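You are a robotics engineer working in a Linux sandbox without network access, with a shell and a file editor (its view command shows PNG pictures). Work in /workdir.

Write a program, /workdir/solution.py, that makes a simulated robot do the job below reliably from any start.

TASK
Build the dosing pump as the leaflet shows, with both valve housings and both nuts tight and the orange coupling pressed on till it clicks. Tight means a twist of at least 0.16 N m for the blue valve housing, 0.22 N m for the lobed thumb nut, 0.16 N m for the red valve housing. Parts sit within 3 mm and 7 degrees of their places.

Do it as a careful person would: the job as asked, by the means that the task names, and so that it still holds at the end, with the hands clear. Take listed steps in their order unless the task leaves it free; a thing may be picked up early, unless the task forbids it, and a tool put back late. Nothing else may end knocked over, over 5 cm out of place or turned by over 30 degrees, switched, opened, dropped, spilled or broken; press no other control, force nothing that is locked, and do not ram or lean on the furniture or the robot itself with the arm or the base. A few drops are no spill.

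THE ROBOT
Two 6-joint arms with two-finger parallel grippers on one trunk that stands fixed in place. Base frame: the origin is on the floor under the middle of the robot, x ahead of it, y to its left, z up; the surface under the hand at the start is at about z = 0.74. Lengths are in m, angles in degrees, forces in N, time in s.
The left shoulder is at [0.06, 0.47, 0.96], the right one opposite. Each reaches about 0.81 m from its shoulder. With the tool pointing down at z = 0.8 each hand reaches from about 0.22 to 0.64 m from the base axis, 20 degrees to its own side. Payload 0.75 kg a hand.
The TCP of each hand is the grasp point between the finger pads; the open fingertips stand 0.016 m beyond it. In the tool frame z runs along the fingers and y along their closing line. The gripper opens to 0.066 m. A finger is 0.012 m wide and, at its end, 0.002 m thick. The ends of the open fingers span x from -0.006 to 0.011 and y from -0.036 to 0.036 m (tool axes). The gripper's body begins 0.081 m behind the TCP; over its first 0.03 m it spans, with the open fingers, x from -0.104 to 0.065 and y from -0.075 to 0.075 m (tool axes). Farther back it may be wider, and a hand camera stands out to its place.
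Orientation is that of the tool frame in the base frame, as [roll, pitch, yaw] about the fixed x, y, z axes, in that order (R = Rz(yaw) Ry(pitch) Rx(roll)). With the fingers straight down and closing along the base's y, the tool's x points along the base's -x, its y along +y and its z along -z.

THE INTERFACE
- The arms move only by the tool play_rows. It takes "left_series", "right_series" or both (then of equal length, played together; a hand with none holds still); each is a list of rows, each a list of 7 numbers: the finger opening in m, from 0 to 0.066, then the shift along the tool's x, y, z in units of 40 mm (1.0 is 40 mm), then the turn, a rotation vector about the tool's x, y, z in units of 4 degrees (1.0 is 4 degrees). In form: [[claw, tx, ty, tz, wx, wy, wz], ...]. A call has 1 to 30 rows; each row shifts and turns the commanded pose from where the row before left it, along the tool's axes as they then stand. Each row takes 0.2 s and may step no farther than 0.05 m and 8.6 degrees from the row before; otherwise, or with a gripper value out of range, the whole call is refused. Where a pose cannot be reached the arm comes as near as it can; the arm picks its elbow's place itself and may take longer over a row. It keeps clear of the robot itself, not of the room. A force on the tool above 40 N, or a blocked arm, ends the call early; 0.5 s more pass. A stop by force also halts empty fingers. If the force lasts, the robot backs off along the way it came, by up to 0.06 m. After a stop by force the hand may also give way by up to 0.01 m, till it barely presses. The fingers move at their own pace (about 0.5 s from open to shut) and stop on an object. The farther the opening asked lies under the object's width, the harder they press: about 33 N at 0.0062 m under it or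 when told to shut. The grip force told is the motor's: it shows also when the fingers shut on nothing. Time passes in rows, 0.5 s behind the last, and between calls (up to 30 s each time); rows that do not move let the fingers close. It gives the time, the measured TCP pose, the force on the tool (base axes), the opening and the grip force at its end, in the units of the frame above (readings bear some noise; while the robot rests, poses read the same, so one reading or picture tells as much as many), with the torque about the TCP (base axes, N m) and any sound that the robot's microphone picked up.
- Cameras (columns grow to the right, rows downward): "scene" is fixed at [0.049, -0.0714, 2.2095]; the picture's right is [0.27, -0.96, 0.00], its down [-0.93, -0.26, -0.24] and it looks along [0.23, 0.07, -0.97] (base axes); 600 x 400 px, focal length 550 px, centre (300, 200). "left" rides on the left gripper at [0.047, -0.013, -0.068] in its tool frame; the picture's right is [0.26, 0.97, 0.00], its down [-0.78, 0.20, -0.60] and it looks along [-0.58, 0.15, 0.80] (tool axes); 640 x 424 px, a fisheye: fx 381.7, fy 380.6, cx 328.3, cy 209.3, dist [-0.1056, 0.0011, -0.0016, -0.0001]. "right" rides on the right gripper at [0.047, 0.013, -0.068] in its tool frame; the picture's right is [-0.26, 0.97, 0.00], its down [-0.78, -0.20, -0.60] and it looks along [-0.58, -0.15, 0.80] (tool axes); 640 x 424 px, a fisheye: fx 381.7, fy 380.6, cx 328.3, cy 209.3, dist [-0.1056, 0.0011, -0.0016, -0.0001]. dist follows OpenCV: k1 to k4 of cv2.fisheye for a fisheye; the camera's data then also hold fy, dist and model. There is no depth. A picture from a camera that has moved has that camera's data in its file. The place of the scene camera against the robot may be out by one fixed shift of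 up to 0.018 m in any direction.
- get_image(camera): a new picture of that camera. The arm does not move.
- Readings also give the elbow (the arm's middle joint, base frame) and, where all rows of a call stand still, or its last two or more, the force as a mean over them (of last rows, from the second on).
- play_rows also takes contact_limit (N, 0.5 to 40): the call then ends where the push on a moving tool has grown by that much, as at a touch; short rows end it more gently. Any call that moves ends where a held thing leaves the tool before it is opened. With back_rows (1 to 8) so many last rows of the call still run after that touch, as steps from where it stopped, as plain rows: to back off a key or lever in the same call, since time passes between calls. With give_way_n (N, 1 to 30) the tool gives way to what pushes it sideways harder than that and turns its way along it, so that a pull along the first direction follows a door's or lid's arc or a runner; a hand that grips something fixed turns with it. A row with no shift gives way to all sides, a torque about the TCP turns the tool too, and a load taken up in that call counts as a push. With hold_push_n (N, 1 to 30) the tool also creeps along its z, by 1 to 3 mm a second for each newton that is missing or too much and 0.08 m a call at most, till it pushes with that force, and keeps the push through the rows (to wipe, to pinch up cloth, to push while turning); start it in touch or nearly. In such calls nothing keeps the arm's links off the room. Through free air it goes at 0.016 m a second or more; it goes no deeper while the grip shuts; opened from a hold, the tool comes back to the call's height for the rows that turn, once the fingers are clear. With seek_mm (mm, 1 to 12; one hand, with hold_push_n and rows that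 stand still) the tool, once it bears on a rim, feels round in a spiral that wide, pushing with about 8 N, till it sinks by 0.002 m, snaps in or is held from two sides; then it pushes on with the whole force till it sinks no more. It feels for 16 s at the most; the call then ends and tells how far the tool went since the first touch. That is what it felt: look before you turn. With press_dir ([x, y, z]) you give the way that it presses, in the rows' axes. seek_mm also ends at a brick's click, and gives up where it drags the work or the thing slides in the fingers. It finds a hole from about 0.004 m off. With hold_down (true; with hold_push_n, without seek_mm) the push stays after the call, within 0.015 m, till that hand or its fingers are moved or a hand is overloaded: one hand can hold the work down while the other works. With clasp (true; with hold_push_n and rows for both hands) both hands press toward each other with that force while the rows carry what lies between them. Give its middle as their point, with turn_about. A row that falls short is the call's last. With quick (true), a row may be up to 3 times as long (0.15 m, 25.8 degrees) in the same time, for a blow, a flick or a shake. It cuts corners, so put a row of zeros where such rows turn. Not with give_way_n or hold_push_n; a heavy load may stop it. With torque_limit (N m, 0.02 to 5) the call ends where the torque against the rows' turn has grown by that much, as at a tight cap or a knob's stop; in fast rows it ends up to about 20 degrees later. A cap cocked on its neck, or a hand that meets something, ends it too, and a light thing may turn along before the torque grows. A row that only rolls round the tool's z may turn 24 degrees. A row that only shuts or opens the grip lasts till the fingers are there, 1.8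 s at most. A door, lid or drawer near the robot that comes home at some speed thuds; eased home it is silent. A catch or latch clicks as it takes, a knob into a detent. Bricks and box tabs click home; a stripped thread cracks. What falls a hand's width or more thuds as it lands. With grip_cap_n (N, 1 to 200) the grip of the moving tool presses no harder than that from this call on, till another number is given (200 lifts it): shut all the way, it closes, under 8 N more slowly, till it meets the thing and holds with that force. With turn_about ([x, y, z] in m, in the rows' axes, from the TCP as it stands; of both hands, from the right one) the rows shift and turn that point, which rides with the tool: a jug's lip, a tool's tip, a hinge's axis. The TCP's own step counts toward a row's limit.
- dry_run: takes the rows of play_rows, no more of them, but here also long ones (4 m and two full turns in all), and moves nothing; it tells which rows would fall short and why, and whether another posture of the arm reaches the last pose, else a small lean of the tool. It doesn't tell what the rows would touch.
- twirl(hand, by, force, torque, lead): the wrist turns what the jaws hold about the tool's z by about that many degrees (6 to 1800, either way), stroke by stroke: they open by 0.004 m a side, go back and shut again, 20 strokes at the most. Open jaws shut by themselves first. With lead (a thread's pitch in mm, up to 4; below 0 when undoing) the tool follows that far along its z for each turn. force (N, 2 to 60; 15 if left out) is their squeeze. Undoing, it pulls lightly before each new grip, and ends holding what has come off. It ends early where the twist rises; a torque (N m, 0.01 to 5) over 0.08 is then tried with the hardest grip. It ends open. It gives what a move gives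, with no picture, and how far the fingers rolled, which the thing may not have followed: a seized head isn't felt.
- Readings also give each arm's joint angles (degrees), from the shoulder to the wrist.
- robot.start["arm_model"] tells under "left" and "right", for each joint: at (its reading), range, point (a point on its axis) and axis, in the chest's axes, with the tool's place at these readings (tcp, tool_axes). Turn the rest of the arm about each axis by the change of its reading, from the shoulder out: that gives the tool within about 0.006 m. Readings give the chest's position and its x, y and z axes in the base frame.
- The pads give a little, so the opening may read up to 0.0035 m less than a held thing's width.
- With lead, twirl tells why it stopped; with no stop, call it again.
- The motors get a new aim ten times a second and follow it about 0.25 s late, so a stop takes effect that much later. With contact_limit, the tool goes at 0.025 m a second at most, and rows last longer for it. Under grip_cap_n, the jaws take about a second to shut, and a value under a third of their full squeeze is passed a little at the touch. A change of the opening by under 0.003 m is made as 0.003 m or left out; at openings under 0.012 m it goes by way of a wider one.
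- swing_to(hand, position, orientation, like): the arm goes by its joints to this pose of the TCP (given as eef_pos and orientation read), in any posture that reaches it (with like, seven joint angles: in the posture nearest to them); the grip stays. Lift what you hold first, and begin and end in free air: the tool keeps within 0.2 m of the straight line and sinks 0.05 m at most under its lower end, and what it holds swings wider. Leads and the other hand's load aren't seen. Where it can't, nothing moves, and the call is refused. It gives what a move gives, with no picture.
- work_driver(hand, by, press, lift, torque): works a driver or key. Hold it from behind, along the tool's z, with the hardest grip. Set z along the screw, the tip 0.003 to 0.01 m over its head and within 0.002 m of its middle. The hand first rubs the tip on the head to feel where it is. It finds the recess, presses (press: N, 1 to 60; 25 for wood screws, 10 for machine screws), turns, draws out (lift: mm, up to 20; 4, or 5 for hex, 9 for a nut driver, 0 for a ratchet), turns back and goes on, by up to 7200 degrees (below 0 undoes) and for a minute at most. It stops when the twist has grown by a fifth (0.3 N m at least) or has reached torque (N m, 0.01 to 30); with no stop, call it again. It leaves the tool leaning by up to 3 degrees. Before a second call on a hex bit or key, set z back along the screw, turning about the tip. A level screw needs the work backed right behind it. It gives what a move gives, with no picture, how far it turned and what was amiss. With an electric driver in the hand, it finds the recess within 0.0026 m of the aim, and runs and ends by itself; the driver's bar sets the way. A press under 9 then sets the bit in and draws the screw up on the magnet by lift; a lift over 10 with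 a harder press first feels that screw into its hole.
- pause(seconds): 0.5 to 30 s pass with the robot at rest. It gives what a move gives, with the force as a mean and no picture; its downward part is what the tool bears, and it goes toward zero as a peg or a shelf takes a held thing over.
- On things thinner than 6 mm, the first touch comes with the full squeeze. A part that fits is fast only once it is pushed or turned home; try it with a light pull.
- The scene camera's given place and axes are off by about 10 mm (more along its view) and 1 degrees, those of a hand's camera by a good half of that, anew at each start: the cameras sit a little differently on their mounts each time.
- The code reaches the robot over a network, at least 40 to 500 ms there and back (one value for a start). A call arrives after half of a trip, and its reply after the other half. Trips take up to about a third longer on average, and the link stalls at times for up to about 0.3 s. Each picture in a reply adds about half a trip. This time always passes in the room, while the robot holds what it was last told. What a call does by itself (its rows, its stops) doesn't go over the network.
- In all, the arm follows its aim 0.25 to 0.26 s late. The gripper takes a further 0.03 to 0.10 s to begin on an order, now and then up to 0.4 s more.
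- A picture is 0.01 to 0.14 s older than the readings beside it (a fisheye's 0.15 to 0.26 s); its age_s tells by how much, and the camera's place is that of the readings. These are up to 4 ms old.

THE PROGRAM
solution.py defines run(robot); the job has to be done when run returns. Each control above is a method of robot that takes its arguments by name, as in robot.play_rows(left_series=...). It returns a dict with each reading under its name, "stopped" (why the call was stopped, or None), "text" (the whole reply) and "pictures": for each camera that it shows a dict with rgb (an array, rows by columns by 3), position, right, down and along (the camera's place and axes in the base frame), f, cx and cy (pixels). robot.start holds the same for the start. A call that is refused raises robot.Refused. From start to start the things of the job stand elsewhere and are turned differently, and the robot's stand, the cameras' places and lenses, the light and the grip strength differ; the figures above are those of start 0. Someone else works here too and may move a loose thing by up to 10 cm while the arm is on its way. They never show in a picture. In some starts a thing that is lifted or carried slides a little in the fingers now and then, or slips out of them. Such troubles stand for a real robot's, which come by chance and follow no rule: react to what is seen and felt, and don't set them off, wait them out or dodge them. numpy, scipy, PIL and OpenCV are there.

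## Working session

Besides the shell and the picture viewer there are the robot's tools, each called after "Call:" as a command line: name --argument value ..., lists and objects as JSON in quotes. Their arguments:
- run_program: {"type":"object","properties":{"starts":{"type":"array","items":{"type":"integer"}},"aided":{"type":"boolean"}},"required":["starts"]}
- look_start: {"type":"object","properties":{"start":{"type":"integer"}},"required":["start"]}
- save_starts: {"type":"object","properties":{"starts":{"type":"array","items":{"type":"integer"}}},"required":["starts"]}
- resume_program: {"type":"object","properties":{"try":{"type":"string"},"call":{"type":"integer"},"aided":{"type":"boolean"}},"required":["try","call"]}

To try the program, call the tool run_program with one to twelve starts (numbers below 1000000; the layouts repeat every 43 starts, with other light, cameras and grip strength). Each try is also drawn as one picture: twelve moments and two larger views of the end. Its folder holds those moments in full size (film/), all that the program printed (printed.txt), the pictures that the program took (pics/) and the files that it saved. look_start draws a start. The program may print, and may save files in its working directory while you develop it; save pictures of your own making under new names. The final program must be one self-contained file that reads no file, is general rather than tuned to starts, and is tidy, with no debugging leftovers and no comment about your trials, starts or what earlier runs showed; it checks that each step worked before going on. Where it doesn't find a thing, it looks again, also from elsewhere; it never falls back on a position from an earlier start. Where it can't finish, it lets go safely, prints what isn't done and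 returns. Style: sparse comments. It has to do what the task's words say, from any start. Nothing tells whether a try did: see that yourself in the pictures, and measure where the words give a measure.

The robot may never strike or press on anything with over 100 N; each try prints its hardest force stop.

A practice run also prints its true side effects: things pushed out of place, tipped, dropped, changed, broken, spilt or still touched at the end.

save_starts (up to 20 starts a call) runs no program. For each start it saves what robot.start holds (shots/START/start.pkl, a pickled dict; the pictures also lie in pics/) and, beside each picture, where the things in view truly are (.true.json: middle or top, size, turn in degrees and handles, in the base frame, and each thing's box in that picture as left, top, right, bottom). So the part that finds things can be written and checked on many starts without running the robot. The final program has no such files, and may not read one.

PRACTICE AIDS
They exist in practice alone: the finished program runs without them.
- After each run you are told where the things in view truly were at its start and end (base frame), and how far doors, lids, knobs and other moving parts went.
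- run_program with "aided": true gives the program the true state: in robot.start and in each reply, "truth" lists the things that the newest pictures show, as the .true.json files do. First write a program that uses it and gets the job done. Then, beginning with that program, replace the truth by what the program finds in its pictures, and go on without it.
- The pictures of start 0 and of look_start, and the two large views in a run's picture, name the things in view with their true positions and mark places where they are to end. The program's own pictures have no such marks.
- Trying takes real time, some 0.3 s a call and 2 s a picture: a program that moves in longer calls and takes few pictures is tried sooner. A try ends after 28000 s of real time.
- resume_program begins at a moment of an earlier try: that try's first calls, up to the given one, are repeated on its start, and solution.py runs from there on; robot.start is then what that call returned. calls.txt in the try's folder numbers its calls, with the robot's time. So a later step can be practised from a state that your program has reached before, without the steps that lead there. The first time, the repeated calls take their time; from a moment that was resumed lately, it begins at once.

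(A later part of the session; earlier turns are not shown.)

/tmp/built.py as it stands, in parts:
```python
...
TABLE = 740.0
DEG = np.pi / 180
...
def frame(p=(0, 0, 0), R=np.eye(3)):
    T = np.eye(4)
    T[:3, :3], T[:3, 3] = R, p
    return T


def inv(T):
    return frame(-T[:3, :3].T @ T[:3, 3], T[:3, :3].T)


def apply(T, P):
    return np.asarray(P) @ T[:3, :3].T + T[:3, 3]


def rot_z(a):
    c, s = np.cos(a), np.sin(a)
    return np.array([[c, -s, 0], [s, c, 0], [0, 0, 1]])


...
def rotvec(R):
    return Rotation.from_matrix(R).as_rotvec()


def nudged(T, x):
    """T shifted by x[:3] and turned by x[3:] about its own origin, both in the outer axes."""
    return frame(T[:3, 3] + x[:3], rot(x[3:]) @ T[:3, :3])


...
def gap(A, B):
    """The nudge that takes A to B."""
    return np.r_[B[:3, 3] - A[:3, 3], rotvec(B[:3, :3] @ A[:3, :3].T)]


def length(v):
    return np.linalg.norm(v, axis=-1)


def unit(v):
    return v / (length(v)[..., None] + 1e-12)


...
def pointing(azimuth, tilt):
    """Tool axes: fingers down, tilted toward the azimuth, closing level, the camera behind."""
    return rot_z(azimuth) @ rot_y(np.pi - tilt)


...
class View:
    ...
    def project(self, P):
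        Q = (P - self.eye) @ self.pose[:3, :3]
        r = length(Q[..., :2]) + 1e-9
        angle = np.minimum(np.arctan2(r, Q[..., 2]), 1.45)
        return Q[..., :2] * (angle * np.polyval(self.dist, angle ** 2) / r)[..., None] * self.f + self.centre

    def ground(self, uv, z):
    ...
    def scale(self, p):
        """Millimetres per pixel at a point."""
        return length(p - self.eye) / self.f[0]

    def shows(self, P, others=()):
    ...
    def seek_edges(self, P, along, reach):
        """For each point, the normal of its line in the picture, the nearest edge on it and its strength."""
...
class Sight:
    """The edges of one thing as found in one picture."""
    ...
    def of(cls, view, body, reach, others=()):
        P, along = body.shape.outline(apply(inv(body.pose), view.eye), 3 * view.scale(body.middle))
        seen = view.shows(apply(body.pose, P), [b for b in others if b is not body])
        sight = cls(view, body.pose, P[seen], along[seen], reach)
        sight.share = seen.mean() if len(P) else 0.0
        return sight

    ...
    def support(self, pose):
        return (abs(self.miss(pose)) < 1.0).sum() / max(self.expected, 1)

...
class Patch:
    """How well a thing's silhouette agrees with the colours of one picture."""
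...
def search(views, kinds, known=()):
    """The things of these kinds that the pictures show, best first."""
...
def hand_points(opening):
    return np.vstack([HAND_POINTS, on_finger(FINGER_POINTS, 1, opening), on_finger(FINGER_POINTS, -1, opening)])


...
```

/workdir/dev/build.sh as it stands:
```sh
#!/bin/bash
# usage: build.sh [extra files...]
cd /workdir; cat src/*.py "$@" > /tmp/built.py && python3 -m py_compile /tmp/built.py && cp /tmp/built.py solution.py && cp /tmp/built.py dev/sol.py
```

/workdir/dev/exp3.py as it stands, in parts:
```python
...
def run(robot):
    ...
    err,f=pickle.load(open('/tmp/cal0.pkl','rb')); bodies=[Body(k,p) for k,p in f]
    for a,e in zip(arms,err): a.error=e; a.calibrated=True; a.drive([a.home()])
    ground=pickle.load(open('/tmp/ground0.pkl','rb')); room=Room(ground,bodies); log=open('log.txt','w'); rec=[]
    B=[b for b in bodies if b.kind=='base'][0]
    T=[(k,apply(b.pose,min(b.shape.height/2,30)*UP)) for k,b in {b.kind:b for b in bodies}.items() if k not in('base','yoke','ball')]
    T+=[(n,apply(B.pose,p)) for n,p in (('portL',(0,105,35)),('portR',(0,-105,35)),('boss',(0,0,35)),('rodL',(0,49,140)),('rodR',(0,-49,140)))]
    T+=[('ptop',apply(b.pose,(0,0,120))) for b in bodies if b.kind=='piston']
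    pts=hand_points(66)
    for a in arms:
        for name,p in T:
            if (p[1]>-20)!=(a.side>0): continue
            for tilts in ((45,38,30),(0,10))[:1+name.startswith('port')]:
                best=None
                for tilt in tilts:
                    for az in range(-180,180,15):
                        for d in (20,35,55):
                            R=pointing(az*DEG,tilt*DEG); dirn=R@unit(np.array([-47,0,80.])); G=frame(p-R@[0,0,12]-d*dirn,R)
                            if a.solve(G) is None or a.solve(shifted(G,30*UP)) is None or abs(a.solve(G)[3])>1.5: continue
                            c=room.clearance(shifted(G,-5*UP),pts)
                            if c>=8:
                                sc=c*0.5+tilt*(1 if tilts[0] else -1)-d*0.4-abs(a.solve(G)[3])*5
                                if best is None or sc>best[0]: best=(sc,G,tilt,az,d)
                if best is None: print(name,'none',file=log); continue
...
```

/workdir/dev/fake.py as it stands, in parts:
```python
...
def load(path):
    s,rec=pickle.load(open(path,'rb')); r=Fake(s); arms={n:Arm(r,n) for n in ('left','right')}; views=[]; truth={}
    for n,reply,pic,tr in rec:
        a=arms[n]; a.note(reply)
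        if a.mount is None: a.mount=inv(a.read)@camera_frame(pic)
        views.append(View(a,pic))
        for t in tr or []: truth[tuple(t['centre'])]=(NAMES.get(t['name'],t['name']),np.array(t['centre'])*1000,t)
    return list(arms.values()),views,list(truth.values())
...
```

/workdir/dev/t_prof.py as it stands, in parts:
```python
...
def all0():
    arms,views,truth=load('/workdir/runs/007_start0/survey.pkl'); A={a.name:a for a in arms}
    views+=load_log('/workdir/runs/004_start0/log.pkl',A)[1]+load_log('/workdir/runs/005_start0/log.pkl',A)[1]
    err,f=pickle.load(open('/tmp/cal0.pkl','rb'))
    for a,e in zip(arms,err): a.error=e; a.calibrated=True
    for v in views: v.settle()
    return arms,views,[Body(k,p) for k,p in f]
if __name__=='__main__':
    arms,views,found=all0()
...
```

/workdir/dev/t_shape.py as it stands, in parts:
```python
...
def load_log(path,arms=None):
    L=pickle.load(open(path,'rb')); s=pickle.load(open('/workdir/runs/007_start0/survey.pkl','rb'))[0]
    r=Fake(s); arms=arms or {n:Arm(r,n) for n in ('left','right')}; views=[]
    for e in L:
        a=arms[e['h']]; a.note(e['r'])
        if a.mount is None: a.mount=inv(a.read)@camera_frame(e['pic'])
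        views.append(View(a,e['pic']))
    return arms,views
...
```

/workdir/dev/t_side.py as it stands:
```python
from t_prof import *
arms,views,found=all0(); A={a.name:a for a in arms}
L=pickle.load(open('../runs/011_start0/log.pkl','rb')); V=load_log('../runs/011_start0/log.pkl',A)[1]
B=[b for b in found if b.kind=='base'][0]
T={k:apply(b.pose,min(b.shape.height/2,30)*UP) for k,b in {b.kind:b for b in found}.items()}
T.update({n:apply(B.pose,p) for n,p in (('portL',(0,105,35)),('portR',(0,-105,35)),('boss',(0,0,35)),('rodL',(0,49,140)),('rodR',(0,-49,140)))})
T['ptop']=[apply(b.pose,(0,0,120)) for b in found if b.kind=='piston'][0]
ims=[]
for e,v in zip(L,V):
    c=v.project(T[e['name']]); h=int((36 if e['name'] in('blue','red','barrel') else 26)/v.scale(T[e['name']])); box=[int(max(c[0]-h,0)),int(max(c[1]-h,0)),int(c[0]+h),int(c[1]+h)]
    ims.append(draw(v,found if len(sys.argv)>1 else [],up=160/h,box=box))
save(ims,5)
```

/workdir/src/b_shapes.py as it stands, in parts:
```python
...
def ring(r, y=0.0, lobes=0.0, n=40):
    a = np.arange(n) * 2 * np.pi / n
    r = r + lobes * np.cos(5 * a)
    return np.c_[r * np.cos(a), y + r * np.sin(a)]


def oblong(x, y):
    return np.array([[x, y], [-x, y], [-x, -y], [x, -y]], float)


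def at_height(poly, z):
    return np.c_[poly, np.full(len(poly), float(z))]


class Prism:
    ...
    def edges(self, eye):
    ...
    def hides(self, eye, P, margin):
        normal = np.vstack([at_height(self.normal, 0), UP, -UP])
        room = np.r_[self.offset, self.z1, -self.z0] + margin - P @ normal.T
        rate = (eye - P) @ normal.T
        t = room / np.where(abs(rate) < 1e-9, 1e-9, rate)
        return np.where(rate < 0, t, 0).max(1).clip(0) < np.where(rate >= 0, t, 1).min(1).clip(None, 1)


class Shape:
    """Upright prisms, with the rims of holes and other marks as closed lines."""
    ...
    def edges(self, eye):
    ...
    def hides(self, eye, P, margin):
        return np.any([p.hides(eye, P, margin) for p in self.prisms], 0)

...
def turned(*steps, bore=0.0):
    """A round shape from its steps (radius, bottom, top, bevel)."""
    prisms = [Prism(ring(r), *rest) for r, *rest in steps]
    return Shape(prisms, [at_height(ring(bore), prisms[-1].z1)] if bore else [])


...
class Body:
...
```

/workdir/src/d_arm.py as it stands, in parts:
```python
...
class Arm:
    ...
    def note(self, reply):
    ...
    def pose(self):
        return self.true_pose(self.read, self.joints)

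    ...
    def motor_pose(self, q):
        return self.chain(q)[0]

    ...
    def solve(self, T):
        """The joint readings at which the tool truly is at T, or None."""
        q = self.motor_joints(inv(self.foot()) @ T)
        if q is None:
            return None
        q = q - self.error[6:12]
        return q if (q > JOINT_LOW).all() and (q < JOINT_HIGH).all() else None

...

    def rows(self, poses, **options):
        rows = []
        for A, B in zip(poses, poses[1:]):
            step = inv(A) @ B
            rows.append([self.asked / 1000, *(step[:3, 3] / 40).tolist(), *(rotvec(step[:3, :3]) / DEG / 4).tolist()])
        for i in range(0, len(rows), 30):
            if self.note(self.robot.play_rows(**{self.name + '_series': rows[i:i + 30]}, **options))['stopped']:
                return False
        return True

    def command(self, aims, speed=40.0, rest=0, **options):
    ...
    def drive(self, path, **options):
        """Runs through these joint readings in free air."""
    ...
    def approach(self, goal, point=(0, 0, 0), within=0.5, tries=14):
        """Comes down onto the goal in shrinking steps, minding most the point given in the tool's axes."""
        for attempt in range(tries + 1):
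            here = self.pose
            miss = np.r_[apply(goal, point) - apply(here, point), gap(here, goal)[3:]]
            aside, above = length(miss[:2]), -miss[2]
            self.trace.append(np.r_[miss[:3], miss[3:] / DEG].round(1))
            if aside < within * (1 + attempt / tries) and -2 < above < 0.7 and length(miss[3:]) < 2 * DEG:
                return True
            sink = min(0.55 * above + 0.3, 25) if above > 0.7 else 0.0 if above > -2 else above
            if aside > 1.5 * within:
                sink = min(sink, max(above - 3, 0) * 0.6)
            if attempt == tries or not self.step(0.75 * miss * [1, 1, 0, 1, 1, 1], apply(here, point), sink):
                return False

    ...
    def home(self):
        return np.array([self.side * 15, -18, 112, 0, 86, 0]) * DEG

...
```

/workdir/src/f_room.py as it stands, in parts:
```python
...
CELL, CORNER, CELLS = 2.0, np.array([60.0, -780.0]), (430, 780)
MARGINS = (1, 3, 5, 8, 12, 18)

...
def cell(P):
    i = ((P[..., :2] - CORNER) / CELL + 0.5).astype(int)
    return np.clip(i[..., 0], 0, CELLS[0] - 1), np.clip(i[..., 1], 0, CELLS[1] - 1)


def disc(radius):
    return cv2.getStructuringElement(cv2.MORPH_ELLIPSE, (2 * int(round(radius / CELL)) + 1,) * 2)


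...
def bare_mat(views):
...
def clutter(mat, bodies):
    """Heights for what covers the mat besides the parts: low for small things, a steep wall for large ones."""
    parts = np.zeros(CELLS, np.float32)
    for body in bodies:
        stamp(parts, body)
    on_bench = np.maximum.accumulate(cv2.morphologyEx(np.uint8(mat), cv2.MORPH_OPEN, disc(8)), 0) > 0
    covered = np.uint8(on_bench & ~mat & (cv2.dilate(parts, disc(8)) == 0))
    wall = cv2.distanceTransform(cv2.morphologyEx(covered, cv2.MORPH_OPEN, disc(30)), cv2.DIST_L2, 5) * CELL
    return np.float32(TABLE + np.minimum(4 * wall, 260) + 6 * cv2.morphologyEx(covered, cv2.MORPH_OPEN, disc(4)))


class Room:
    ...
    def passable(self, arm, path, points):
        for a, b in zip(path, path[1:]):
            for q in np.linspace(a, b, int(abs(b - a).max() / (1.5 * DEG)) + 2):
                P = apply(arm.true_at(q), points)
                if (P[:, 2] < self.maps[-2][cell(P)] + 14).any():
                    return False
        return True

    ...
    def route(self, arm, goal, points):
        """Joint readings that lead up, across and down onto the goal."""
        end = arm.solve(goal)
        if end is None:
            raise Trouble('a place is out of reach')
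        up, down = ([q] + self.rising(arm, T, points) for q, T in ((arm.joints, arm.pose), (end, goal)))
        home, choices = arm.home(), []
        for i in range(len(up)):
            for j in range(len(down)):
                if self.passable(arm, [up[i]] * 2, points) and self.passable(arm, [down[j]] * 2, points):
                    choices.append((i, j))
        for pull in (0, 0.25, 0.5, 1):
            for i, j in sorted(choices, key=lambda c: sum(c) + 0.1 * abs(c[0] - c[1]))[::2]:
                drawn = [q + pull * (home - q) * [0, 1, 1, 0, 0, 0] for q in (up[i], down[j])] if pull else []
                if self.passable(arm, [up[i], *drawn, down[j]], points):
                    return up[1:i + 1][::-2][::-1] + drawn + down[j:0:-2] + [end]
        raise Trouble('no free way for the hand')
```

View /tmp/a.png

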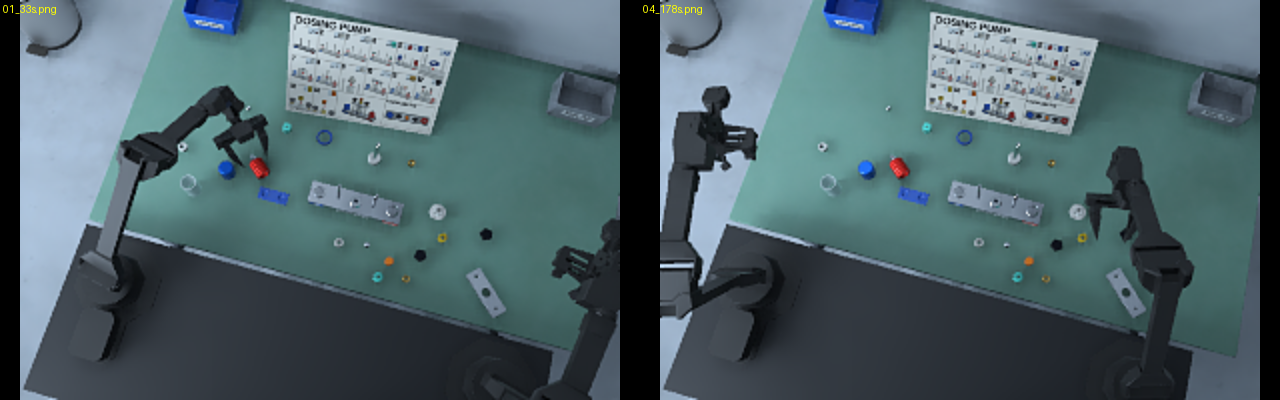

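```bash
cd /workdir && cat > dev/exp2.py <<'E'
import pickle
def run(robot):
    a=Arm(robot,'right'); a.drive([a.home()]); a.drive([a.solve(frame((380,-200,950),pointing(0.3,0.1)))],rest=3); rec=[]
    def dry(poses):
        rows=[]
        for A,B in zip([a.motor_pose(a.joints+a.lag)]+poses,poses):
            st=inv(A)@B; rows.append([0.066,*(st[:3,3]/40).tolist(),*(rotvec(st[:3,:3])/DEG/4).tolist()])
        return robot.dry_run(right_series=rows)
    for az,tilt in ((0,0),(90,0),(150,0),(45,0),(0,20),(0,40),(-90,40),(45,30),(-45,30)):
        R=pointing(az*DEG,tilt*DEG)
        for z in (760,):
            P=[frame((330,-200,z),R)]+[frame((x,-200,z),R) for x in range(320,176,-5)]
            rec.append((az,tilt,'x',P,dry(P)))
    R=pointing(np.pi/2,0); P=[frame((130,-150,z),R) for z in range(950,804,-5)]; rec.append((90,0,'z',P,dry(P)))
    pickle.dump(rec,open('rec.pkl','wb'))
E
dev/build.sh dev/exp2.py
```

```text
(no output)
```

Call:
run_program --starts '[0]' --aided true

```text
start 0: the program ran to its end; ended at 11 s after 12 calls; force stops 0; side effects: none; picture: runs/012_start0/film.png
truly, at the start (base frame, m): valve seat middle [0.314, -0.034, 0.75], turned -112.0 degrees; ball cage middle [0.251, -0.158, 0.751], turned 132.0 degrees; brass spacer middle [0.586, -0.173, 0.745], turned 118.0 degrees; valve seat middle [0.463, 0.46, 0.75], turned 104.0 degrees; valve ball middle [0.328, -0.109, 0.748], turned 100.0 degrees; ball cage middle [0.594, 0.192, 0.751], turned -46.0 degrees; brass spacer middle [0.267, -0.231, 0.745], turned -31.0 degrees; barrel seal middle [0.598, 0.082, 0.744], turned -136.0 degrees; pump barrel middle [0.355, 0.393, 0.777], turned -92.0 degrees; pump piston middle [0.57, -0.07, 0.805], turned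 78.0 degrees; rod gland middle [0.466, -0.273, 0.757], turned 128.0 degrees; pump yoke middle [0.287, -0.443, 0.745], turned 44.0 degrees; stroke sleeve middle [0.399, -0.301, 0.751], turned 3.0 degrees; blue valve housing middle [0.427, 0.316, 0.765], turned 36.0 degrees; lobed thumb nut middle [0.438, -0.411, 0.752], turned 111.0 degrees; red valve housing middle [0.463, 0.238, 0.761], turned 49.0 degrees
truly, at the end (base frame, m): valve seat middle [0.314, -0.034, 0.75], turned -112.0 degrees; ball cage middle [0.251, -0.158, 0.751], turned 132.0 degrees; brass spacer middle [0.586, -0.173, 0.745], turned 118.0 degrees; valve seat middle [0.463, 0.46, 0.75], turned 104.0 degrees; valve ball middle [0.328, -0.109, 0.748], turned 100.0 degrees; ball cage middle [0.594, 0.192, 0.751], turned -46.0 degrees; brass spacer middle [0.267, -0.231, 0.745], turned -31.0 degrees; barrel seal middle [0.598, 0.082, 0.744], turned -136.0 degrees; pump barrel middle [0.355, 0.393, 0.777], turned -92.0 degrees; pump piston middle [0.57, -0.07, 0.805], turned 78.0 degrees; rod gland middle [0.466, -0.273, 0.757], turned 128.0 degrees; pump yoke middle [0.287, -0.443, 0.745], turned 44.0 degrees; stroke sleeve middle [0.399, -0.301, 0.751], turned 3.0 degrees; blue valve housing middle [0.427, 0.316, 0.765], turned 36.0 degrees; lobed thumb nut middle [0.438, -0.411, 0.752], turned 111.0 degrees; red valve housing middle [0.463, 0.238, 0.761], turned 49.0 degrees
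```

```bash
cd /workdir/dev; python3 - <<'E'
from fake import *
import re
R=pickle.load(open('../runs/012_start0/rec.pkl','rb'))
print({k:(v if k!='text' else v[:600]) for k,v in R[0][4].items()})
pts=hand_points(66)
for az,tilt,k,P,r in R:
    m=re.search(r'row (\d+)[^;]*',r['text'])
    if not m: print(az,tilt,'free'); continue
    i=int(m.group(1))-1; Q=apply(P[i],pts)
    print(az,tilt,P[i][:3,3],m.group(0)[:60],[round(Q[Q[:,2]<z,0].min()) if (Q[:,2]<z).any() else None for z in (800,820,835,850,870)])
E
```

```text
{'stopped': None, 'text': "right hand would fall short: row 21, 25, 26, 27, 28, 29, 30 (row 21: the arm would meet the robot's body; short by 0.003 m and 0.0 degrees; no clear posture reaches the last pose from here)", 'right hand would fall short': "row 21, 25, 26, 27, 28, 29, 30 (row 21: the arm would meet the robot's body; short by 0.003 m and 0.0 degrees; no clear posture reaches the last pose from here)", 'truth': [{'name': 'valve seat', 'centre': [0.314, -0.034, 0.75], 'size': [0.024, 0.024, 0.02], 'yaw': -112.0, 'tilt': 0, 'foot_top_z': [0.74, 0.76]}, {'name': 'ball cage', 'centre': [0.251, -0.158, 0.751], 'size': [0.024, 0.024, 0.023], 'yaw': 132.0, 'tilt': 0, 'foot_top_z': [0.74, 0.763]}, {'name': 'brass spacer', 'centre': [0.586, -0.173, 0.745], 'size': [0.02, 0.02, 0.011], 'yaw': 118.0, 'tilt': 0, 'foot_top_z': [0.74, 0.751]}, {'name': 'valve seat', 'centre': [0.463, 0.46, 0.75], 'size': [0.024, 0.024, 0.02], 'yaw': 104.0, 'tilt': 0, 'foot_top_z': [0.74, 0.76]}, {'name': 'valve ball', 'centre': [0.328, -0.109, 0.748], 'size': [0.016, 0.016, 0.016], 'yaw': 100.0, 'tilt': 0, 'foot_top_z': [0.74, 0.756]}, {'name': 'ball cage', 'centre': [0.594, 0.192, 0.751], 'size': [0.024, 0.024, 0.023], 'yaw': -46.0, 'tilt': 0, 'foot_top_z': [0.74, 0.763]}, {'name':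 'brass spacer', 'centre': [0.267, -0.231, 0.745], 'size': [0.02, 0.02, 0.011], 'yaw': -31.0, 'tilt': 0, 'foot_top_z': [0.74, 0.751]}, {'name': 'barrel seal', 'centre': [0.598, 0.082, 0.744], 'size': [0.045, 0.045, 0.008], 'yaw': -136.0, 'tilt': 0, 'foot_top_z': [0.74, 0.748]}, {'name': 'pump barrel', 'centre': [0.355, 0.393, 0.777], 'size': [0.043, 0.043, 0.074], 'yaw': -92.0, 'tilt': 0, 'foot_top_z': [0.74, 0.814]}, {'name': 'pump piston', 'centre': [0.57, -0.07, 0.805], 'size': [0.033, 0.033, 0.131], 'yaw': 78.0, 'tilt': 0, 'foot_top_z': [0.74, 0.871]}, {'name': 'rod gland', 'centre': [0.466, -0.273, 0.757], 'size': [0.043, 0.043, 0.034], 'yaw': 128.0, 'tilt': 0, 'foot_top_z': [0.74, 0.774]}, {'name': 'pump yoke', 'centre': [0.287, -0.443, 0.745], 'size': [0.128, 0.042, 0.01], 'yaw': 44.0, 'tilt': 0, 'foot_top_z': [0.74, 0.75]}, {'name': 'stroke sleeve', 'centre': [0.399, -0.301, 0.751], 'size': [0.022, 0.022, 0.022], 'yaw': 3.0, 'tilt': 0, 'foot_top_z': [0.74, 0.762]}, {'name': 'blue valve housing', 'centre': [0.427, 0.316, 0.765], 'size': [0.042, 0.042, 0.05], 'yaw': 36.0, 'tilt': 0, 'foot_top_z': [0.74, 0.79]}, {'name': 'lobed thumb nut', 'centre': [0.438, -0.411, 0.752], 'size': [0.034, 0.034, 0.024], 'yaw': 111.0, 'tilt': 0, 'foot_top_z': [0.74, 0.764]}, {'name': 'red valve housing', 'centre': [0.463, 0.238, 0.761], 'size': [0.042, 0.042, 0.068], 'yaw': 49.0, 'tilt': 90, 'foot_top_z': [0.74, 0.782]}], 'pictures': {}}
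0 0 [ 225. -200.  760.] row 21, 25, 26, 27, 28, 29, 30 (row 21: the arm would meet t [205, 199, 160, 160, 160]
90 0 [ 230. -200.  760.] row 20, 21, 22, 23, 24, 25, 26, 27, 28, 29, 30 (row 20: the  [178, 173, 172, 155, 155]
150 0 [ 220. -200.  760.] row 22, 23, 24, 25, 26, 27, 28, 29, 30 (row 22: the arm woul [173, 164, 162, 120, 120]
45 0 [ 230. -200.  760.] row 20, 21, 22, 23, 24, 25, 26, 27, 28, 29, 30 (row 20: the  [179, 171, 166, 156, 156]
0 20 [ 260. -200.  760.] row 14, 15, 16, 17, 18, 19, 20, 21, 22, 23, 24, 25, 26, 27,  [221, 169, 165, 163, 163]
0 40 [ 270. -200.  760.] row 12, 13, 14, 15, 16, 17, 18, 19, 20, 21, 22, 23, 24, 25,  [153, 153, 153, 145, 123]
-90 40 [ 245. -200.  760.] row 17, 18, 19, 20, 21, 22, 23, 24, 25, 26, 27, 28, 29, 30 ( [187, 170, 170, 170, 170]
45 30 [ 330. -200.  760.] row 1, 2, 3, 4, 5, 6, 7, 8, 9, 10, 11, 12, 13, 14, 15, 16, 1 [244, 228, 223, 219, 219]
-45 30 [ 260. -200.  760.] row 14, 15, 16, 17, 18, 19, 20, 21, 22, 23, 24, 25, 26, 27,  [174, 158, 153, 149, 149]
90 0 [ 130. -150.  840.] row 23, 24, 25, 26, 27, 28, 29, 30 (row 23: the arm would me [None, None, 92, 87, 81]
```

```bash
cd /workdir && python3 - <<'E'
import pickle
print(pickle.load(open('/workdir/runs/012_start0/rec.pkl','rb'))[7][4]['text'][100:])
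p='/workdir/src/d_arm.py'; s=open(p).read()
s=s.replace('''    def rows(self, poses, **options):
        rows = []
        for A, B in zip(poses, poses[1:]):
            step = inv(A) @ B
            rows.append([self.asked / 1000, *(step[:3, 3] / 40).tolist(), *(rotvec(step[:3, :3]) / DEG / 4).tolist()])
        for i in range(0, len(rows), 30):
            if self.note(self.robot.play_rows(**{self.name + '_series': rows[i:i + 30]}, **options))['stopped']:
                return False
        return True
''','''    def series(self, poses):
        steps = [inv(A) @ B for A, B in zip(poses, poses[1:])]
        return {self.name + '_series': [
            [self.asked / 1000, *(s[:3, 3] / 40).tolist(), *(rotvec(s[:3, :3]) / DEG / 4).tolist()] for s in steps]}

    def rows(self, poses, **options):
        for i in range(0, len(poses) - 1, 30):
            self.note(self.robot.play_rows(**self.series(poses[i:i + 31]), **options))
            if self.reply['stopped'] or 'out of reach' in self.reply['text']:
                return False
        return True

    def allows(self, path):
        """Whether the robot would follow these joint readings without meeting itself."""
        path = np.array([self.joints, *path])
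        along = np.r_[0, np.cumsum(abs(np.diff(path, axis=0)).max(1) + 1e-6)]
        poses = [self.motor_pose([np.interp(s, along, q) for q in path.T]) for s in np.linspace(0, along[-1], 31)]
        try:
            return 'fall short' not in self.robot.dry_run(**self.series(poses))['text']
        except self.robot.Refused:
            return False
''')
s=s.replace("self.motor_pose([np.interp(s, along, q) for q in path.T])","self.motor_pose(np.array([np.interp(s, along, q) for q in path.T]))")
s=s.replace("            if attempt == tries or not self.step(","            if attempt == tries or aside > 40 or not self.step(")
open(p,'w').write(s)
p='/workdir/src/f_room.py'; s=open(p).read()
s=s.replace('''    return np.float32(TABLE + np.minimum(4 * wall, 260) + 6 * cv2.morphologyEx(covered, cv2.MORPH_OPEN, disc(4)))
''','''    ground = np.float32(TABLE + np.minimum(4 * wall, 260) + 6 * cv2.morphologyEx(covered, cv2.MORPH_OPEN, disc(4)))
    ground[:cell(PLATFORM)[0]] = PLATFORM[2]
    return ground
''').replace("MARGINS = (","PLATFORM = np.array([176.0, 0, 832.0])\nMARGINS = (")
s=s.replace('''                if self.passable(arm, [up[i], *drawn, down[j]], points):
                    return up[1:i + 1][::-2][::-1] + drawn + down[j:0:-2] + [end]
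''','''                path = up[1:i + 1][::-2][::-1] + drawn + down[j:0:-2] + [end]
                if self.passable(arm, [up[i], *drawn, down[j]], points):
                    if arm.allows(path):
                        return path
                    break
''')
open(p,'w').write(s)
p='/workdir/dev/exp3.py'; s=open(p).read()
s=s.replace("for a in arms:\n        for name","for a in arms[1:]:\n        for name").replace("for az in range(-180,180,15)","for az in range(-75,120,15)")
open(p,'w').write(s)
E
dev/build.sh dev/exp3.py && cd dev && python3 - <<'E'
from t_prof import *
arms,views,found=all0()
mat=bare_mat(views); g=clutter(mat,found); pickle.dump(g,open('/tmp/ground0.pkl','wb'))
E
```

```text
20, 21, 22, 23, 24, 25, 26, 27, 28, 29, 30 (row 1: the arm can't take that pose from this posture; short by 0.024 m and 4.0 degrees; no clear posture reaches the last pose from here)
```

Call:
run_program --starts '[0]' --aided true

```text
start 0: the program ran to its end; ended at 203 s after 161 calls; force stops 0; side effects: none; picture: runs/013_start0/film.png
truly, at the start (base frame, m): valve seat middle [0.314, -0.034, 0.75], turned -112.0 degrees; ball cage middle [0.251, -0.158, 0.751], turned 132.0 degrees; brass spacer middle [0.586, -0.173, 0.745], turned 118.0 degrees; valve seat middle [0.463, 0.46, 0.75], turned 104.0 degrees; valve ball middle [0.328, -0.109, 0.748], turned 100.0 degrees; ball cage middle [0.594, 0.192, 0.751], turned -46.0 degrees; brass spacer middle [0.267, -0.231, 0.745], turned -31.0 degrees; barrel seal middle [0.598, 0.082, 0.744], turned -136.0 degrees; pump barrel middle [0.355, 0.393, 0.777], turned -92.0 degrees; pump piston middle [0.57, -0.07, 0.805], turned 78.0 degrees; rod gland middle [0.466, -0.273, 0.757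], turned 128.0 degrees; pump yoke middle [0.287, -0.443, 0.745], turned 44.0 degrees; stroke sleeve middle [0.399, -0.301, 0.751], turned 3.0 degrees; blue valve housing middle [0.427, 0.316, 0.765], turned 36.0 degrees; lobed thumb nut middle [0.438, -0.411, 0.752], turned 111.0 degrees; red valve housing middle [0.463, 0.238, 0.761], turned 49.0 degrees
truly, at the end (base frame, m): valve seat middle [0.314, -0.034, 0.75], turned -112.0 degrees; ball cage middle [0.251, -0.158, 0.751], turned 132.0 degrees; brass spacer middle [0.586, -0.173, 0.745], turned 118.0 degrees; valve seat middle [0.463, 0.46, 0.75], turned 104.0 degrees; valve ball middle [0.328, -0.109, 0.748], turned 100.0 degrees; ball cage middle [0.594, 0.192, 0.751], turned -46.0 degrees; brass spacer middle [0.267, -0.231, 0.745], turned -31.0 degrees; barrel seal middle [0.598, 0.082, 0.744], turned -136.0 degrees; pump barrel middle [0.355, 0.393, 0.777], turned -92.0 degrees; pump piston middle [0.57, -0.07, 0.805], turned 78.0 degrees; rod gland middle [0.466, -0.273, 0.757], turned 128.0 degrees; pump yoke middle [0.287, -0.443, 0.745], turned 44.0 degrees; stroke sleeve middle [0.399, -0.301, 0.751], turned 3.0 degrees; blue valve housing middle [0.427, 0.316, 0.765], turned 36.0 degrees; lobed thumb nut middle [0.438, -0.411, 0.752], turned 111.0 degrees; red valve housing middle [0.463, 0.238, 0.761], turned 49.0 degrees
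```

```bash
cd /workdir; cut -c1-200 runs/013_start0/log.txt; cd dev; sed -i "s#^L=pickle.*#L=pickle.load(open('../runs/011_start0/log.pkl','rb'))[:7]+pickle.load(open('../runs/013_start0/log.pkl','rb')); V=load_log('../runs/011_start0/log.pkl',A)[1][:7]+load_log('../runs/013_start0/log.pkl',A)[1]#" t_side.py; python3 t_side.py 1
```

```text
cage (45, 105, 55) True 6 [ -0.6  -1.9 -22.2] [ -0.5  -0.5 -11.4] [ 1.1 -0.  -3.7] [-0.1  0.3 -2.6] [-0.2  0.2 -1.6] [-0.4 -0.1 -0.6] [-0.2  0.1 -0. ]
spacer (45, 105, 55) True 8 [  0.4  -3.2 -22.3] [ -1.8  -2.  -11.7] [-0.3 -0.5 -5.9] [-0.1  0.1 -2.1] [-1.8  0.7 -0.6] [-2.4  0.2 -0.6] [-1.   0.4 -0.2] [-0.6  0.1 -0.4] [ 0.1  0.  -0.2]
seat (45, 105, 20) True 10 [ -1.    0.9 -17.5] [ -0.1   0.1 -10.1] [ 0.5 -1.  -5.1] [ 0.4 -1.1 -4.6] [ 0.7 -0.6 -3.8] [ 1.  -0.3 -2.7] [ 0.2  0.  -1.9] [-0.1 -0.1 -0.8] [-0.4 -0.2 -0.8] [-0.2 -0.1  0.
sleeve (45, -45, 20) True 7 [  1.3  -0.1 -21.8] [ 0.3 -1.4 -9.9] [-0.4 -1.3 -5.2] [-0.5 -1.3 -3.6] [-0.6 -1.3 -3.2] [-0.4 -0.5 -2.6] [ 0.2  0.4 -0.6] [ 0.  -0.2  0.4]
nut (45, 105, 20) False 15 [  1.6  -3.3 -17.4] [-1.7 -2.9 -9.3] [-1.5 -2.5 -6.5] [-1.8 -2.3 -4.6] [-1.7 -0.7 -3. ] [-1.6  0.1 -2.8] [-0.5  1.2 -1.8] [-0.5  1.1 -1.7] [-0.5  1.  -1.7] [-0.1  0.1 -1.8] 
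coupling (30, 90, 20) True 13 [ -0.6   0.1 -20.3] [ 1.3  0.1 -9.1] [-0.  -0.6 -5.3] [-0.2 -1.  -3.4] [-0.  -0.9 -3.1] [ 1.8  0.8 -1.2] [ 0.9  1.  -0.8] [ 0.1  0.4 -0.7] [-0.2 -0.3 -0.9] [-0.7 -0.9 -1.
piston (45, 90, 20) True 9 [  1.4   0.3 -13.7] [ 0.7 -0.3 -6.9] [ 0.6 -0.5 -3.2] [-0.4 -0.8 -3.1] [-1.1 -1.1 -3.7] [-1.4 -0.6 -3.5] [-0.2  0.7 -2.7] [ 0.1  0.4 -1.5] [ 0.2  0.4 -0.3] [-0.1 -0.6 -0.4]
gland (45, 105, 20) False 15 [ -1.   -2.7 -21.1] [ -0.3  -2.2 -10.2] [-0.3 -2.1 -5.1] [-0.7 -1.1 -3.8] [-1.  -0.9 -3.7] [-1.1 -0.1 -2.9] [-0.7  0.3 -2.6] [-0.9  0.3 -2.6] [-1.   0.8 -2.6] [-1.   0.7 -
portR (45, -15, 35) True 8 [ -1.    0.8 -23.7] [ 0.7  0.9 -8.2] [ 1.4  1.9 -2.6] [ 1.  -2.  -1.7] [ 0.5 -1.6 -1.6] [-0.  -0.5 -2. ] [-0.1 -0.4 -1.8] [0.2 0.  0.3] [-0.1 -0.3 -0.1]
portR (0, 45, 35) True 8 [  0.4   0.8 -17.9] [ -1.1  -1.2 -10.8] [-0.9 -0.8 -7.3] [-0.7 -0.4 -4.7] [-0.4  0.9 -2. ] [ 0.2  0.6 -1.7] [-0.2 -0.3 -1.4] [ 0.2 -0.  -0.4] [ 0.3 -0.3 -0. ]
boss (45, 0, 35) True 14 [ -2.5   2.8 -17.5] [ 0.2  0.2 -8.5] [ 0.7  1.2 -2.2] [ 0.4 -0.7 -2.7] [ 0.4 -1.  -2.6] [ 0.4 -1.  -2.5] [ 0.2 -0.9 -2.4] [ 0.2  1.5 -2.1] [-0.9  0.7 -2.9] [-0.7 -0.3 -2.5] [-
rodR (45, -30, 20) True 8 [ -0.6   0.2 -13.8] [ -2.2  -1.7 -14.4] [-1.5 -0.4 -7.9] [-0.8  0.7 -4.9] [-0.2 -0.1 -3.1] [ 0.1 -0.2 -2.8] [-0.  -0.6 -1.3] [0.7 0.1 0.7] [ 0.   0.1 -0.1]
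ptop (45, 60, 20) True 7 [  0.6   1.1 -16.3] [-0.8  2.3 -7.6] [-0.9  0.7 -4.7] [-0.2 -0.6 -3.8] [ 0.5 -1.  -1.3] [ 0.6 -1.  -0.3] [ 0.3 -0.3  0.6] [ 0.1 -0.1 -0.1]
```

View /tmp/a.png

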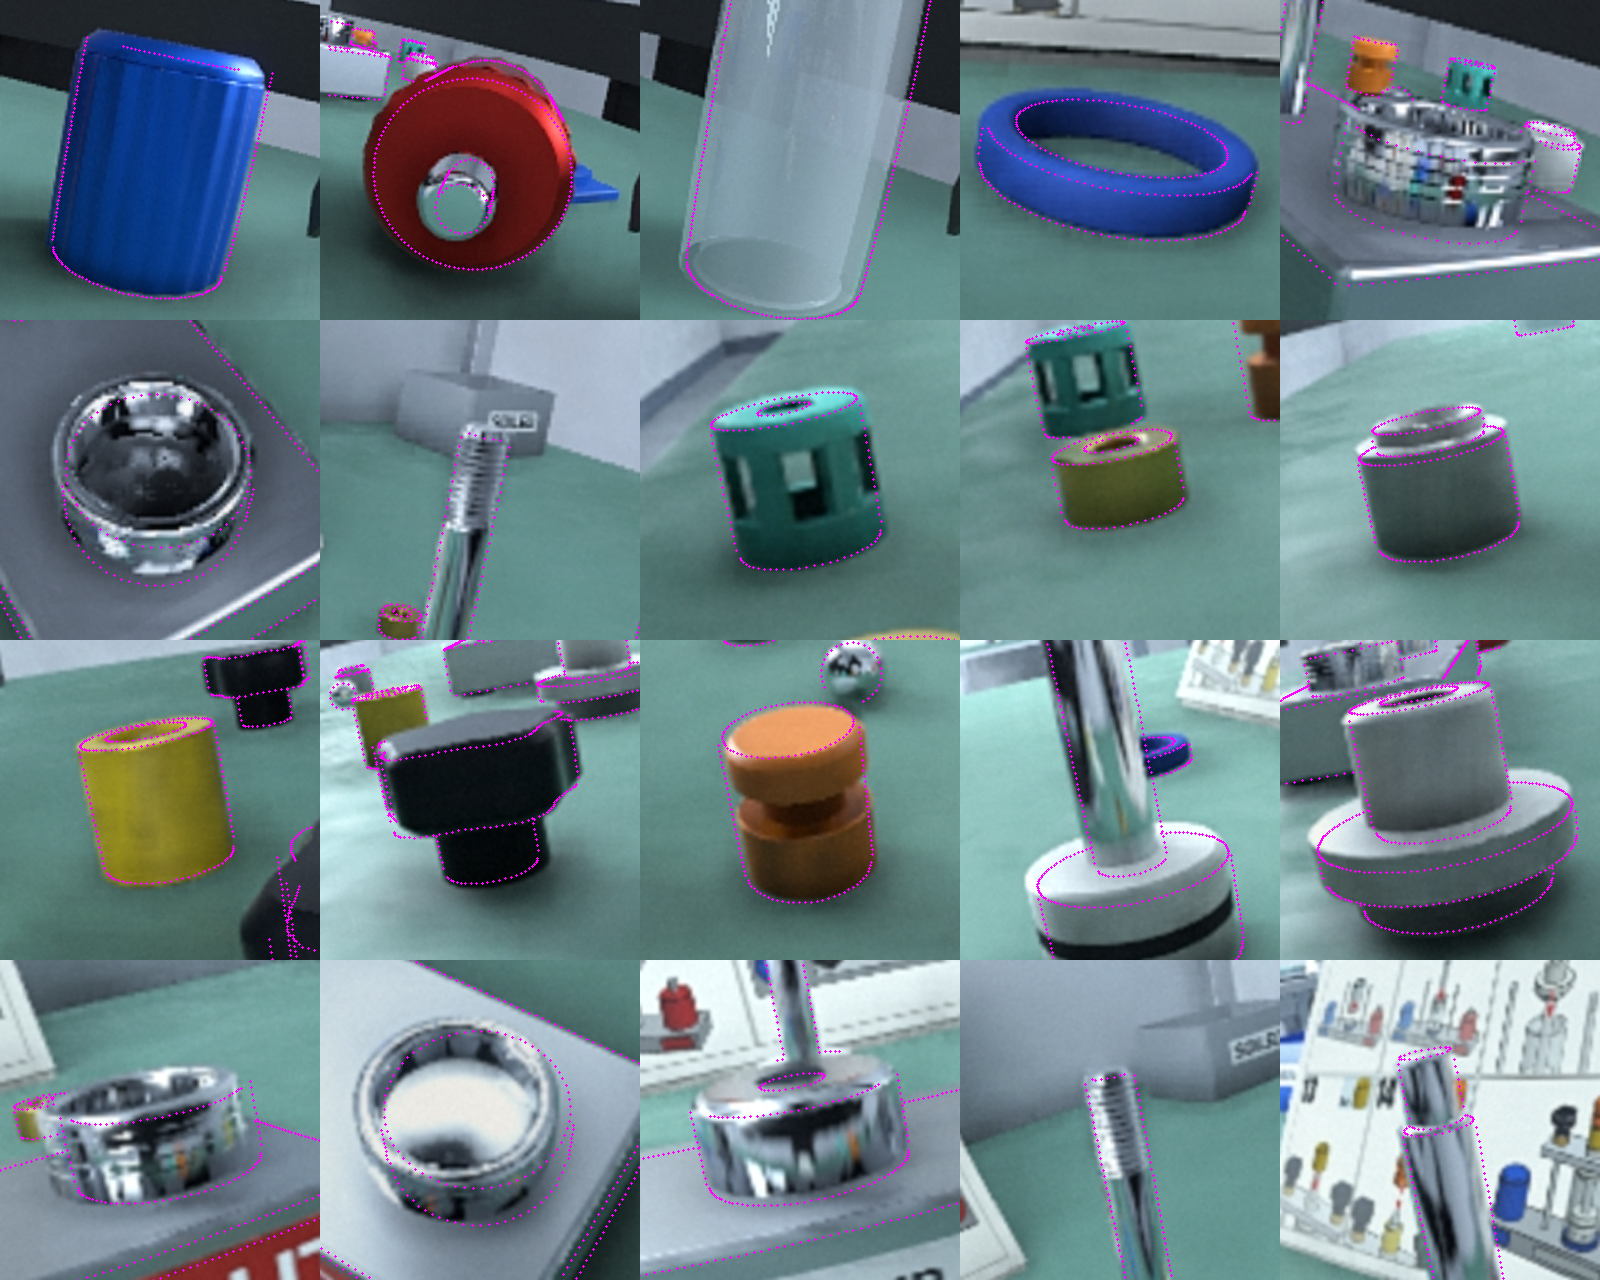

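```bash
cd /workdir/dev; cat > t_dims.py <<'E'
from t_prof import *
def base(hx,hy,z0,deck,py,pr,pt,pb,br,bt,bb,ry,rr,rt,hole,ly,lh,l0,l1):
    lab=lambda y:np.array([[-hx-.1,y+s*lh,z] for s,z in ((1,l0),(1,l1),(-1,l1),(-1,l0))])
    return Shape([Prism(oblong(hx,hy),z0,deck),Prism(ring(br),deck,bt,bb)]+[Prism(ring(pr,s*py),deck,pt,pb) for s in (1,-1)]+[Prism(ring(rr,s*ry,n=16),deck,rt,1) for s in (1,-1)],[at_height(ring(hole),bt),lab(ly),lab(-ly)])
F={'base':(base,[30,128,3,27.5,103,15.5,41,.8,17,42,1,48.5,4,149,5.3,105,18,6.5,22.5]),
 'seat':(lambda r,h,r2,h2:turned((r,0,h),(r2,h,h2)),[12,16,9,20]),
 'cage':(lambda r,h,b:turned((r,0,h),bore=b),[12,23,4.2]),
 'blue':(lambda r,h,b:turned((r,0,h,b)),[20.7,50,1.4]),
 'seal':(lambda r,h,b,i:turned((r,0,h,b),bore=i),[22.5,8,.8,17.3]),
 'barrel':(lambda r,h,i:turned((r,0,h),bore=i),[21.3,74,17.5]),
 'piston':(lambda r,h,r2,h2,r3,h3:turned((r,0,h),(r2,h,h2),(r3,h2,h3)),[16.5,18,6,119,4.5,131]),
 'gland':(lambda r,h,r2,h2,r3,h3,i:turned((r,0,h),(r2,h,h2),(r3,h2,h3),bore=i),[16.5,7,21.5,13,11.5,34,6.2]),
 'yoke':(lambda x,y,h,r,r2,ry:Shape([Prism(oblong(x,y),0,h)],[at_height(ring(a,b),h) for a,b in((r,0),(r2,ry),(r2,-ry))]),[21,64,10,12.3,4.6,49]),
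 'spacer':(lambda r,h,b:turned((r,0,h),bore=b),[10,11,4.4]),
 'nut':(lambda r,h,r2,l,h2,b:Shape([Prism(ring(r),0,h),Prism(ring(r2,lobes=l),h,h2,b)]),[8,11,15.5,1.5,24,1]),
 'sleeve':(lambda r,h,b:turned((r,0,h),bore=b),[11,22,6.5]),
 'coupling':(lambda r,h,r2,h2,h3,b:turned((r,0,h),(r2,h,h2),(r,h2,h3,b)),[11,13,6,19,27,.8])}
def more0():
    arms,views,found=all0(); A={a.name:a for a in arms}
    views+=load_log('../runs/011_start0/log.pkl',A)[1][:7]+load_log('../runs/013_start0/log.pkl',A)[1]
    return arms,views,found
def dims(kind,items,found):
    f,p=F[kind]; p=np.array(p,float); p0=p.copy()
    for reach in (6,4,3,3,2,2):
        sh=f(*p); per=[f(*(p+d)) for d in np.eye(len(p))*0.01]; H=np.eye(len(p))/1.5**2; g=(p0-p)/1.5**2; sup=[]
        for v,b in items:
            b.shape=sh; eye=apply(inv(b.pose),v.eye); E=sh.edges(eye); E2=[s.edges(eye) for s in per]
            if any(e.shape!=E.shape or abs(e-E).max()>.1 for e in E2): continue
            d=E[:,1]-E[:,0]; n=length(d); end=np.cumsum(n); s=np.arange(.5,end[-1],3*v.scale(b.middle)); i=np.searchsorted(end,s); t=((end[i]-s)/n[i])[:,None]
            at=lambda E:E[i,1]*(1-t)+E[i,0]*t
            P=at(E); ok=~sh.hides(eye,P+1.5*unit(eye-P),-.3)&v.shows(apply(b.pose,P),[x for x in found if length(x.middle-b.middle)>10])
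            if ok.sum()<10: continue
            W=apply(b.pose,P[ok]); nrm,fd,st=v.seek_edges(W,unit(d[i])[ok]@b.pose[:3,:3].T,reach); uv=v.project(W); r=((uv-fd)*nrm).sum(1)
            J=np.array([((v.project(apply(b.pose,at(e)[ok]))-uv)*nrm).sum(1)/.01 for e in E2]+[((v.project(apply(nudged(b.pose,x),P[ok]))-uv)*nrm).sum(1)/1e-3 for x in np.eye(6)*1e-3]).T
            w=(st>7)/(1+(r/(reach/2))**2)**2*.5; h=(J.T*w)@J; gg=-(J.T*w)@r; k=len(p)
            pri=np.array([1,1,.4,.002,.002,.1 if kind in('nut','yoke','base') else 1e-4])**-2; h[k:,k:]+=np.diag(pri); gg[k:]+=pri*gap(b.pose,b.first)
            hi=np.linalg.inv(h[k:,k:]); H+=h[:k,:k]-h[:k,k:]@hi@h[k:,:k]; g+=gg[:k]-h[:k,k:]@hi@gg[k:]; b.pose=nudged(b.pose,hi@gg[k:]); sup.append((abs(r)<1).mean())
        p=p+np.linalg.solve(H,g)*1.3
    print(kind,p.round(1),'support',np.mean(sup).round(2),len(sup))
if __name__=='__main__':
    arms,views,found=more0()
    for kind in sys.argv[1:] or F:
        items=[]
        for b in found:
            if b.kind!=kind: continue
            vs=sorted([v for v in views if Patch(v,b).share>0.6],key=lambda v:length(v.eye-b.middle))[:60 if kind=='base' else 14]
            if kind=='nut':
                b.pose=max((b.pose@frame(R=rot_z(a*DEG)) for a in range(0,72,6)),key=lambda T:sum(Sight.of(v,Body('nut',T),2).support(T) for v in vs))
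            for v in vs: c=Body(kind,b.pose); c.first=b.pose; items.append((v,c))
        dims(kind,items,found)
E
time python3 t_dims.py
```

```text
base [ 29.9 128.4   3.7  26.9 102.4  15.9  40.3   1.5  16.6  41.9   1.1  48.2   3.7 149.3   5.5 104.8  18.3   5.3  24. ] support 0.79 60
seat [12.3 16.3  8.4 20.6] support 0.74 28
cage [12.2 23.5  4.2] support 0.87 28
blue [20.6 48.9  0.8] support 0.89 14
seal [22.6  7.1 -0.  17.2] support 0.82 14
barrel [21.6 74.9 17.8] support 0.85 14
piston [ 16.8  19.1   5.7 119.6   4.1 131. ] support 0.79 14
gland [16.5  7.7 21.9 15.8 11.9 34.3  6.2] support 0.82 14
yoke [21.3 64.3 10.  12.4  4.5 48.1] support 0.92 14
spacer [10.1 11.4  4.6] support 0.84 28
nut [ 8.6 12.7 15.3  1.3 23.4 -0.1] support 0.79 28
sleeve [11.  22.3  6.4] support 0.86 14
coupling [11.  12.   6.9 18.2 24.6  0.1] support 0.77 14
real	0m15.327s
user	0m13.778s
sys	0m1.903s
```

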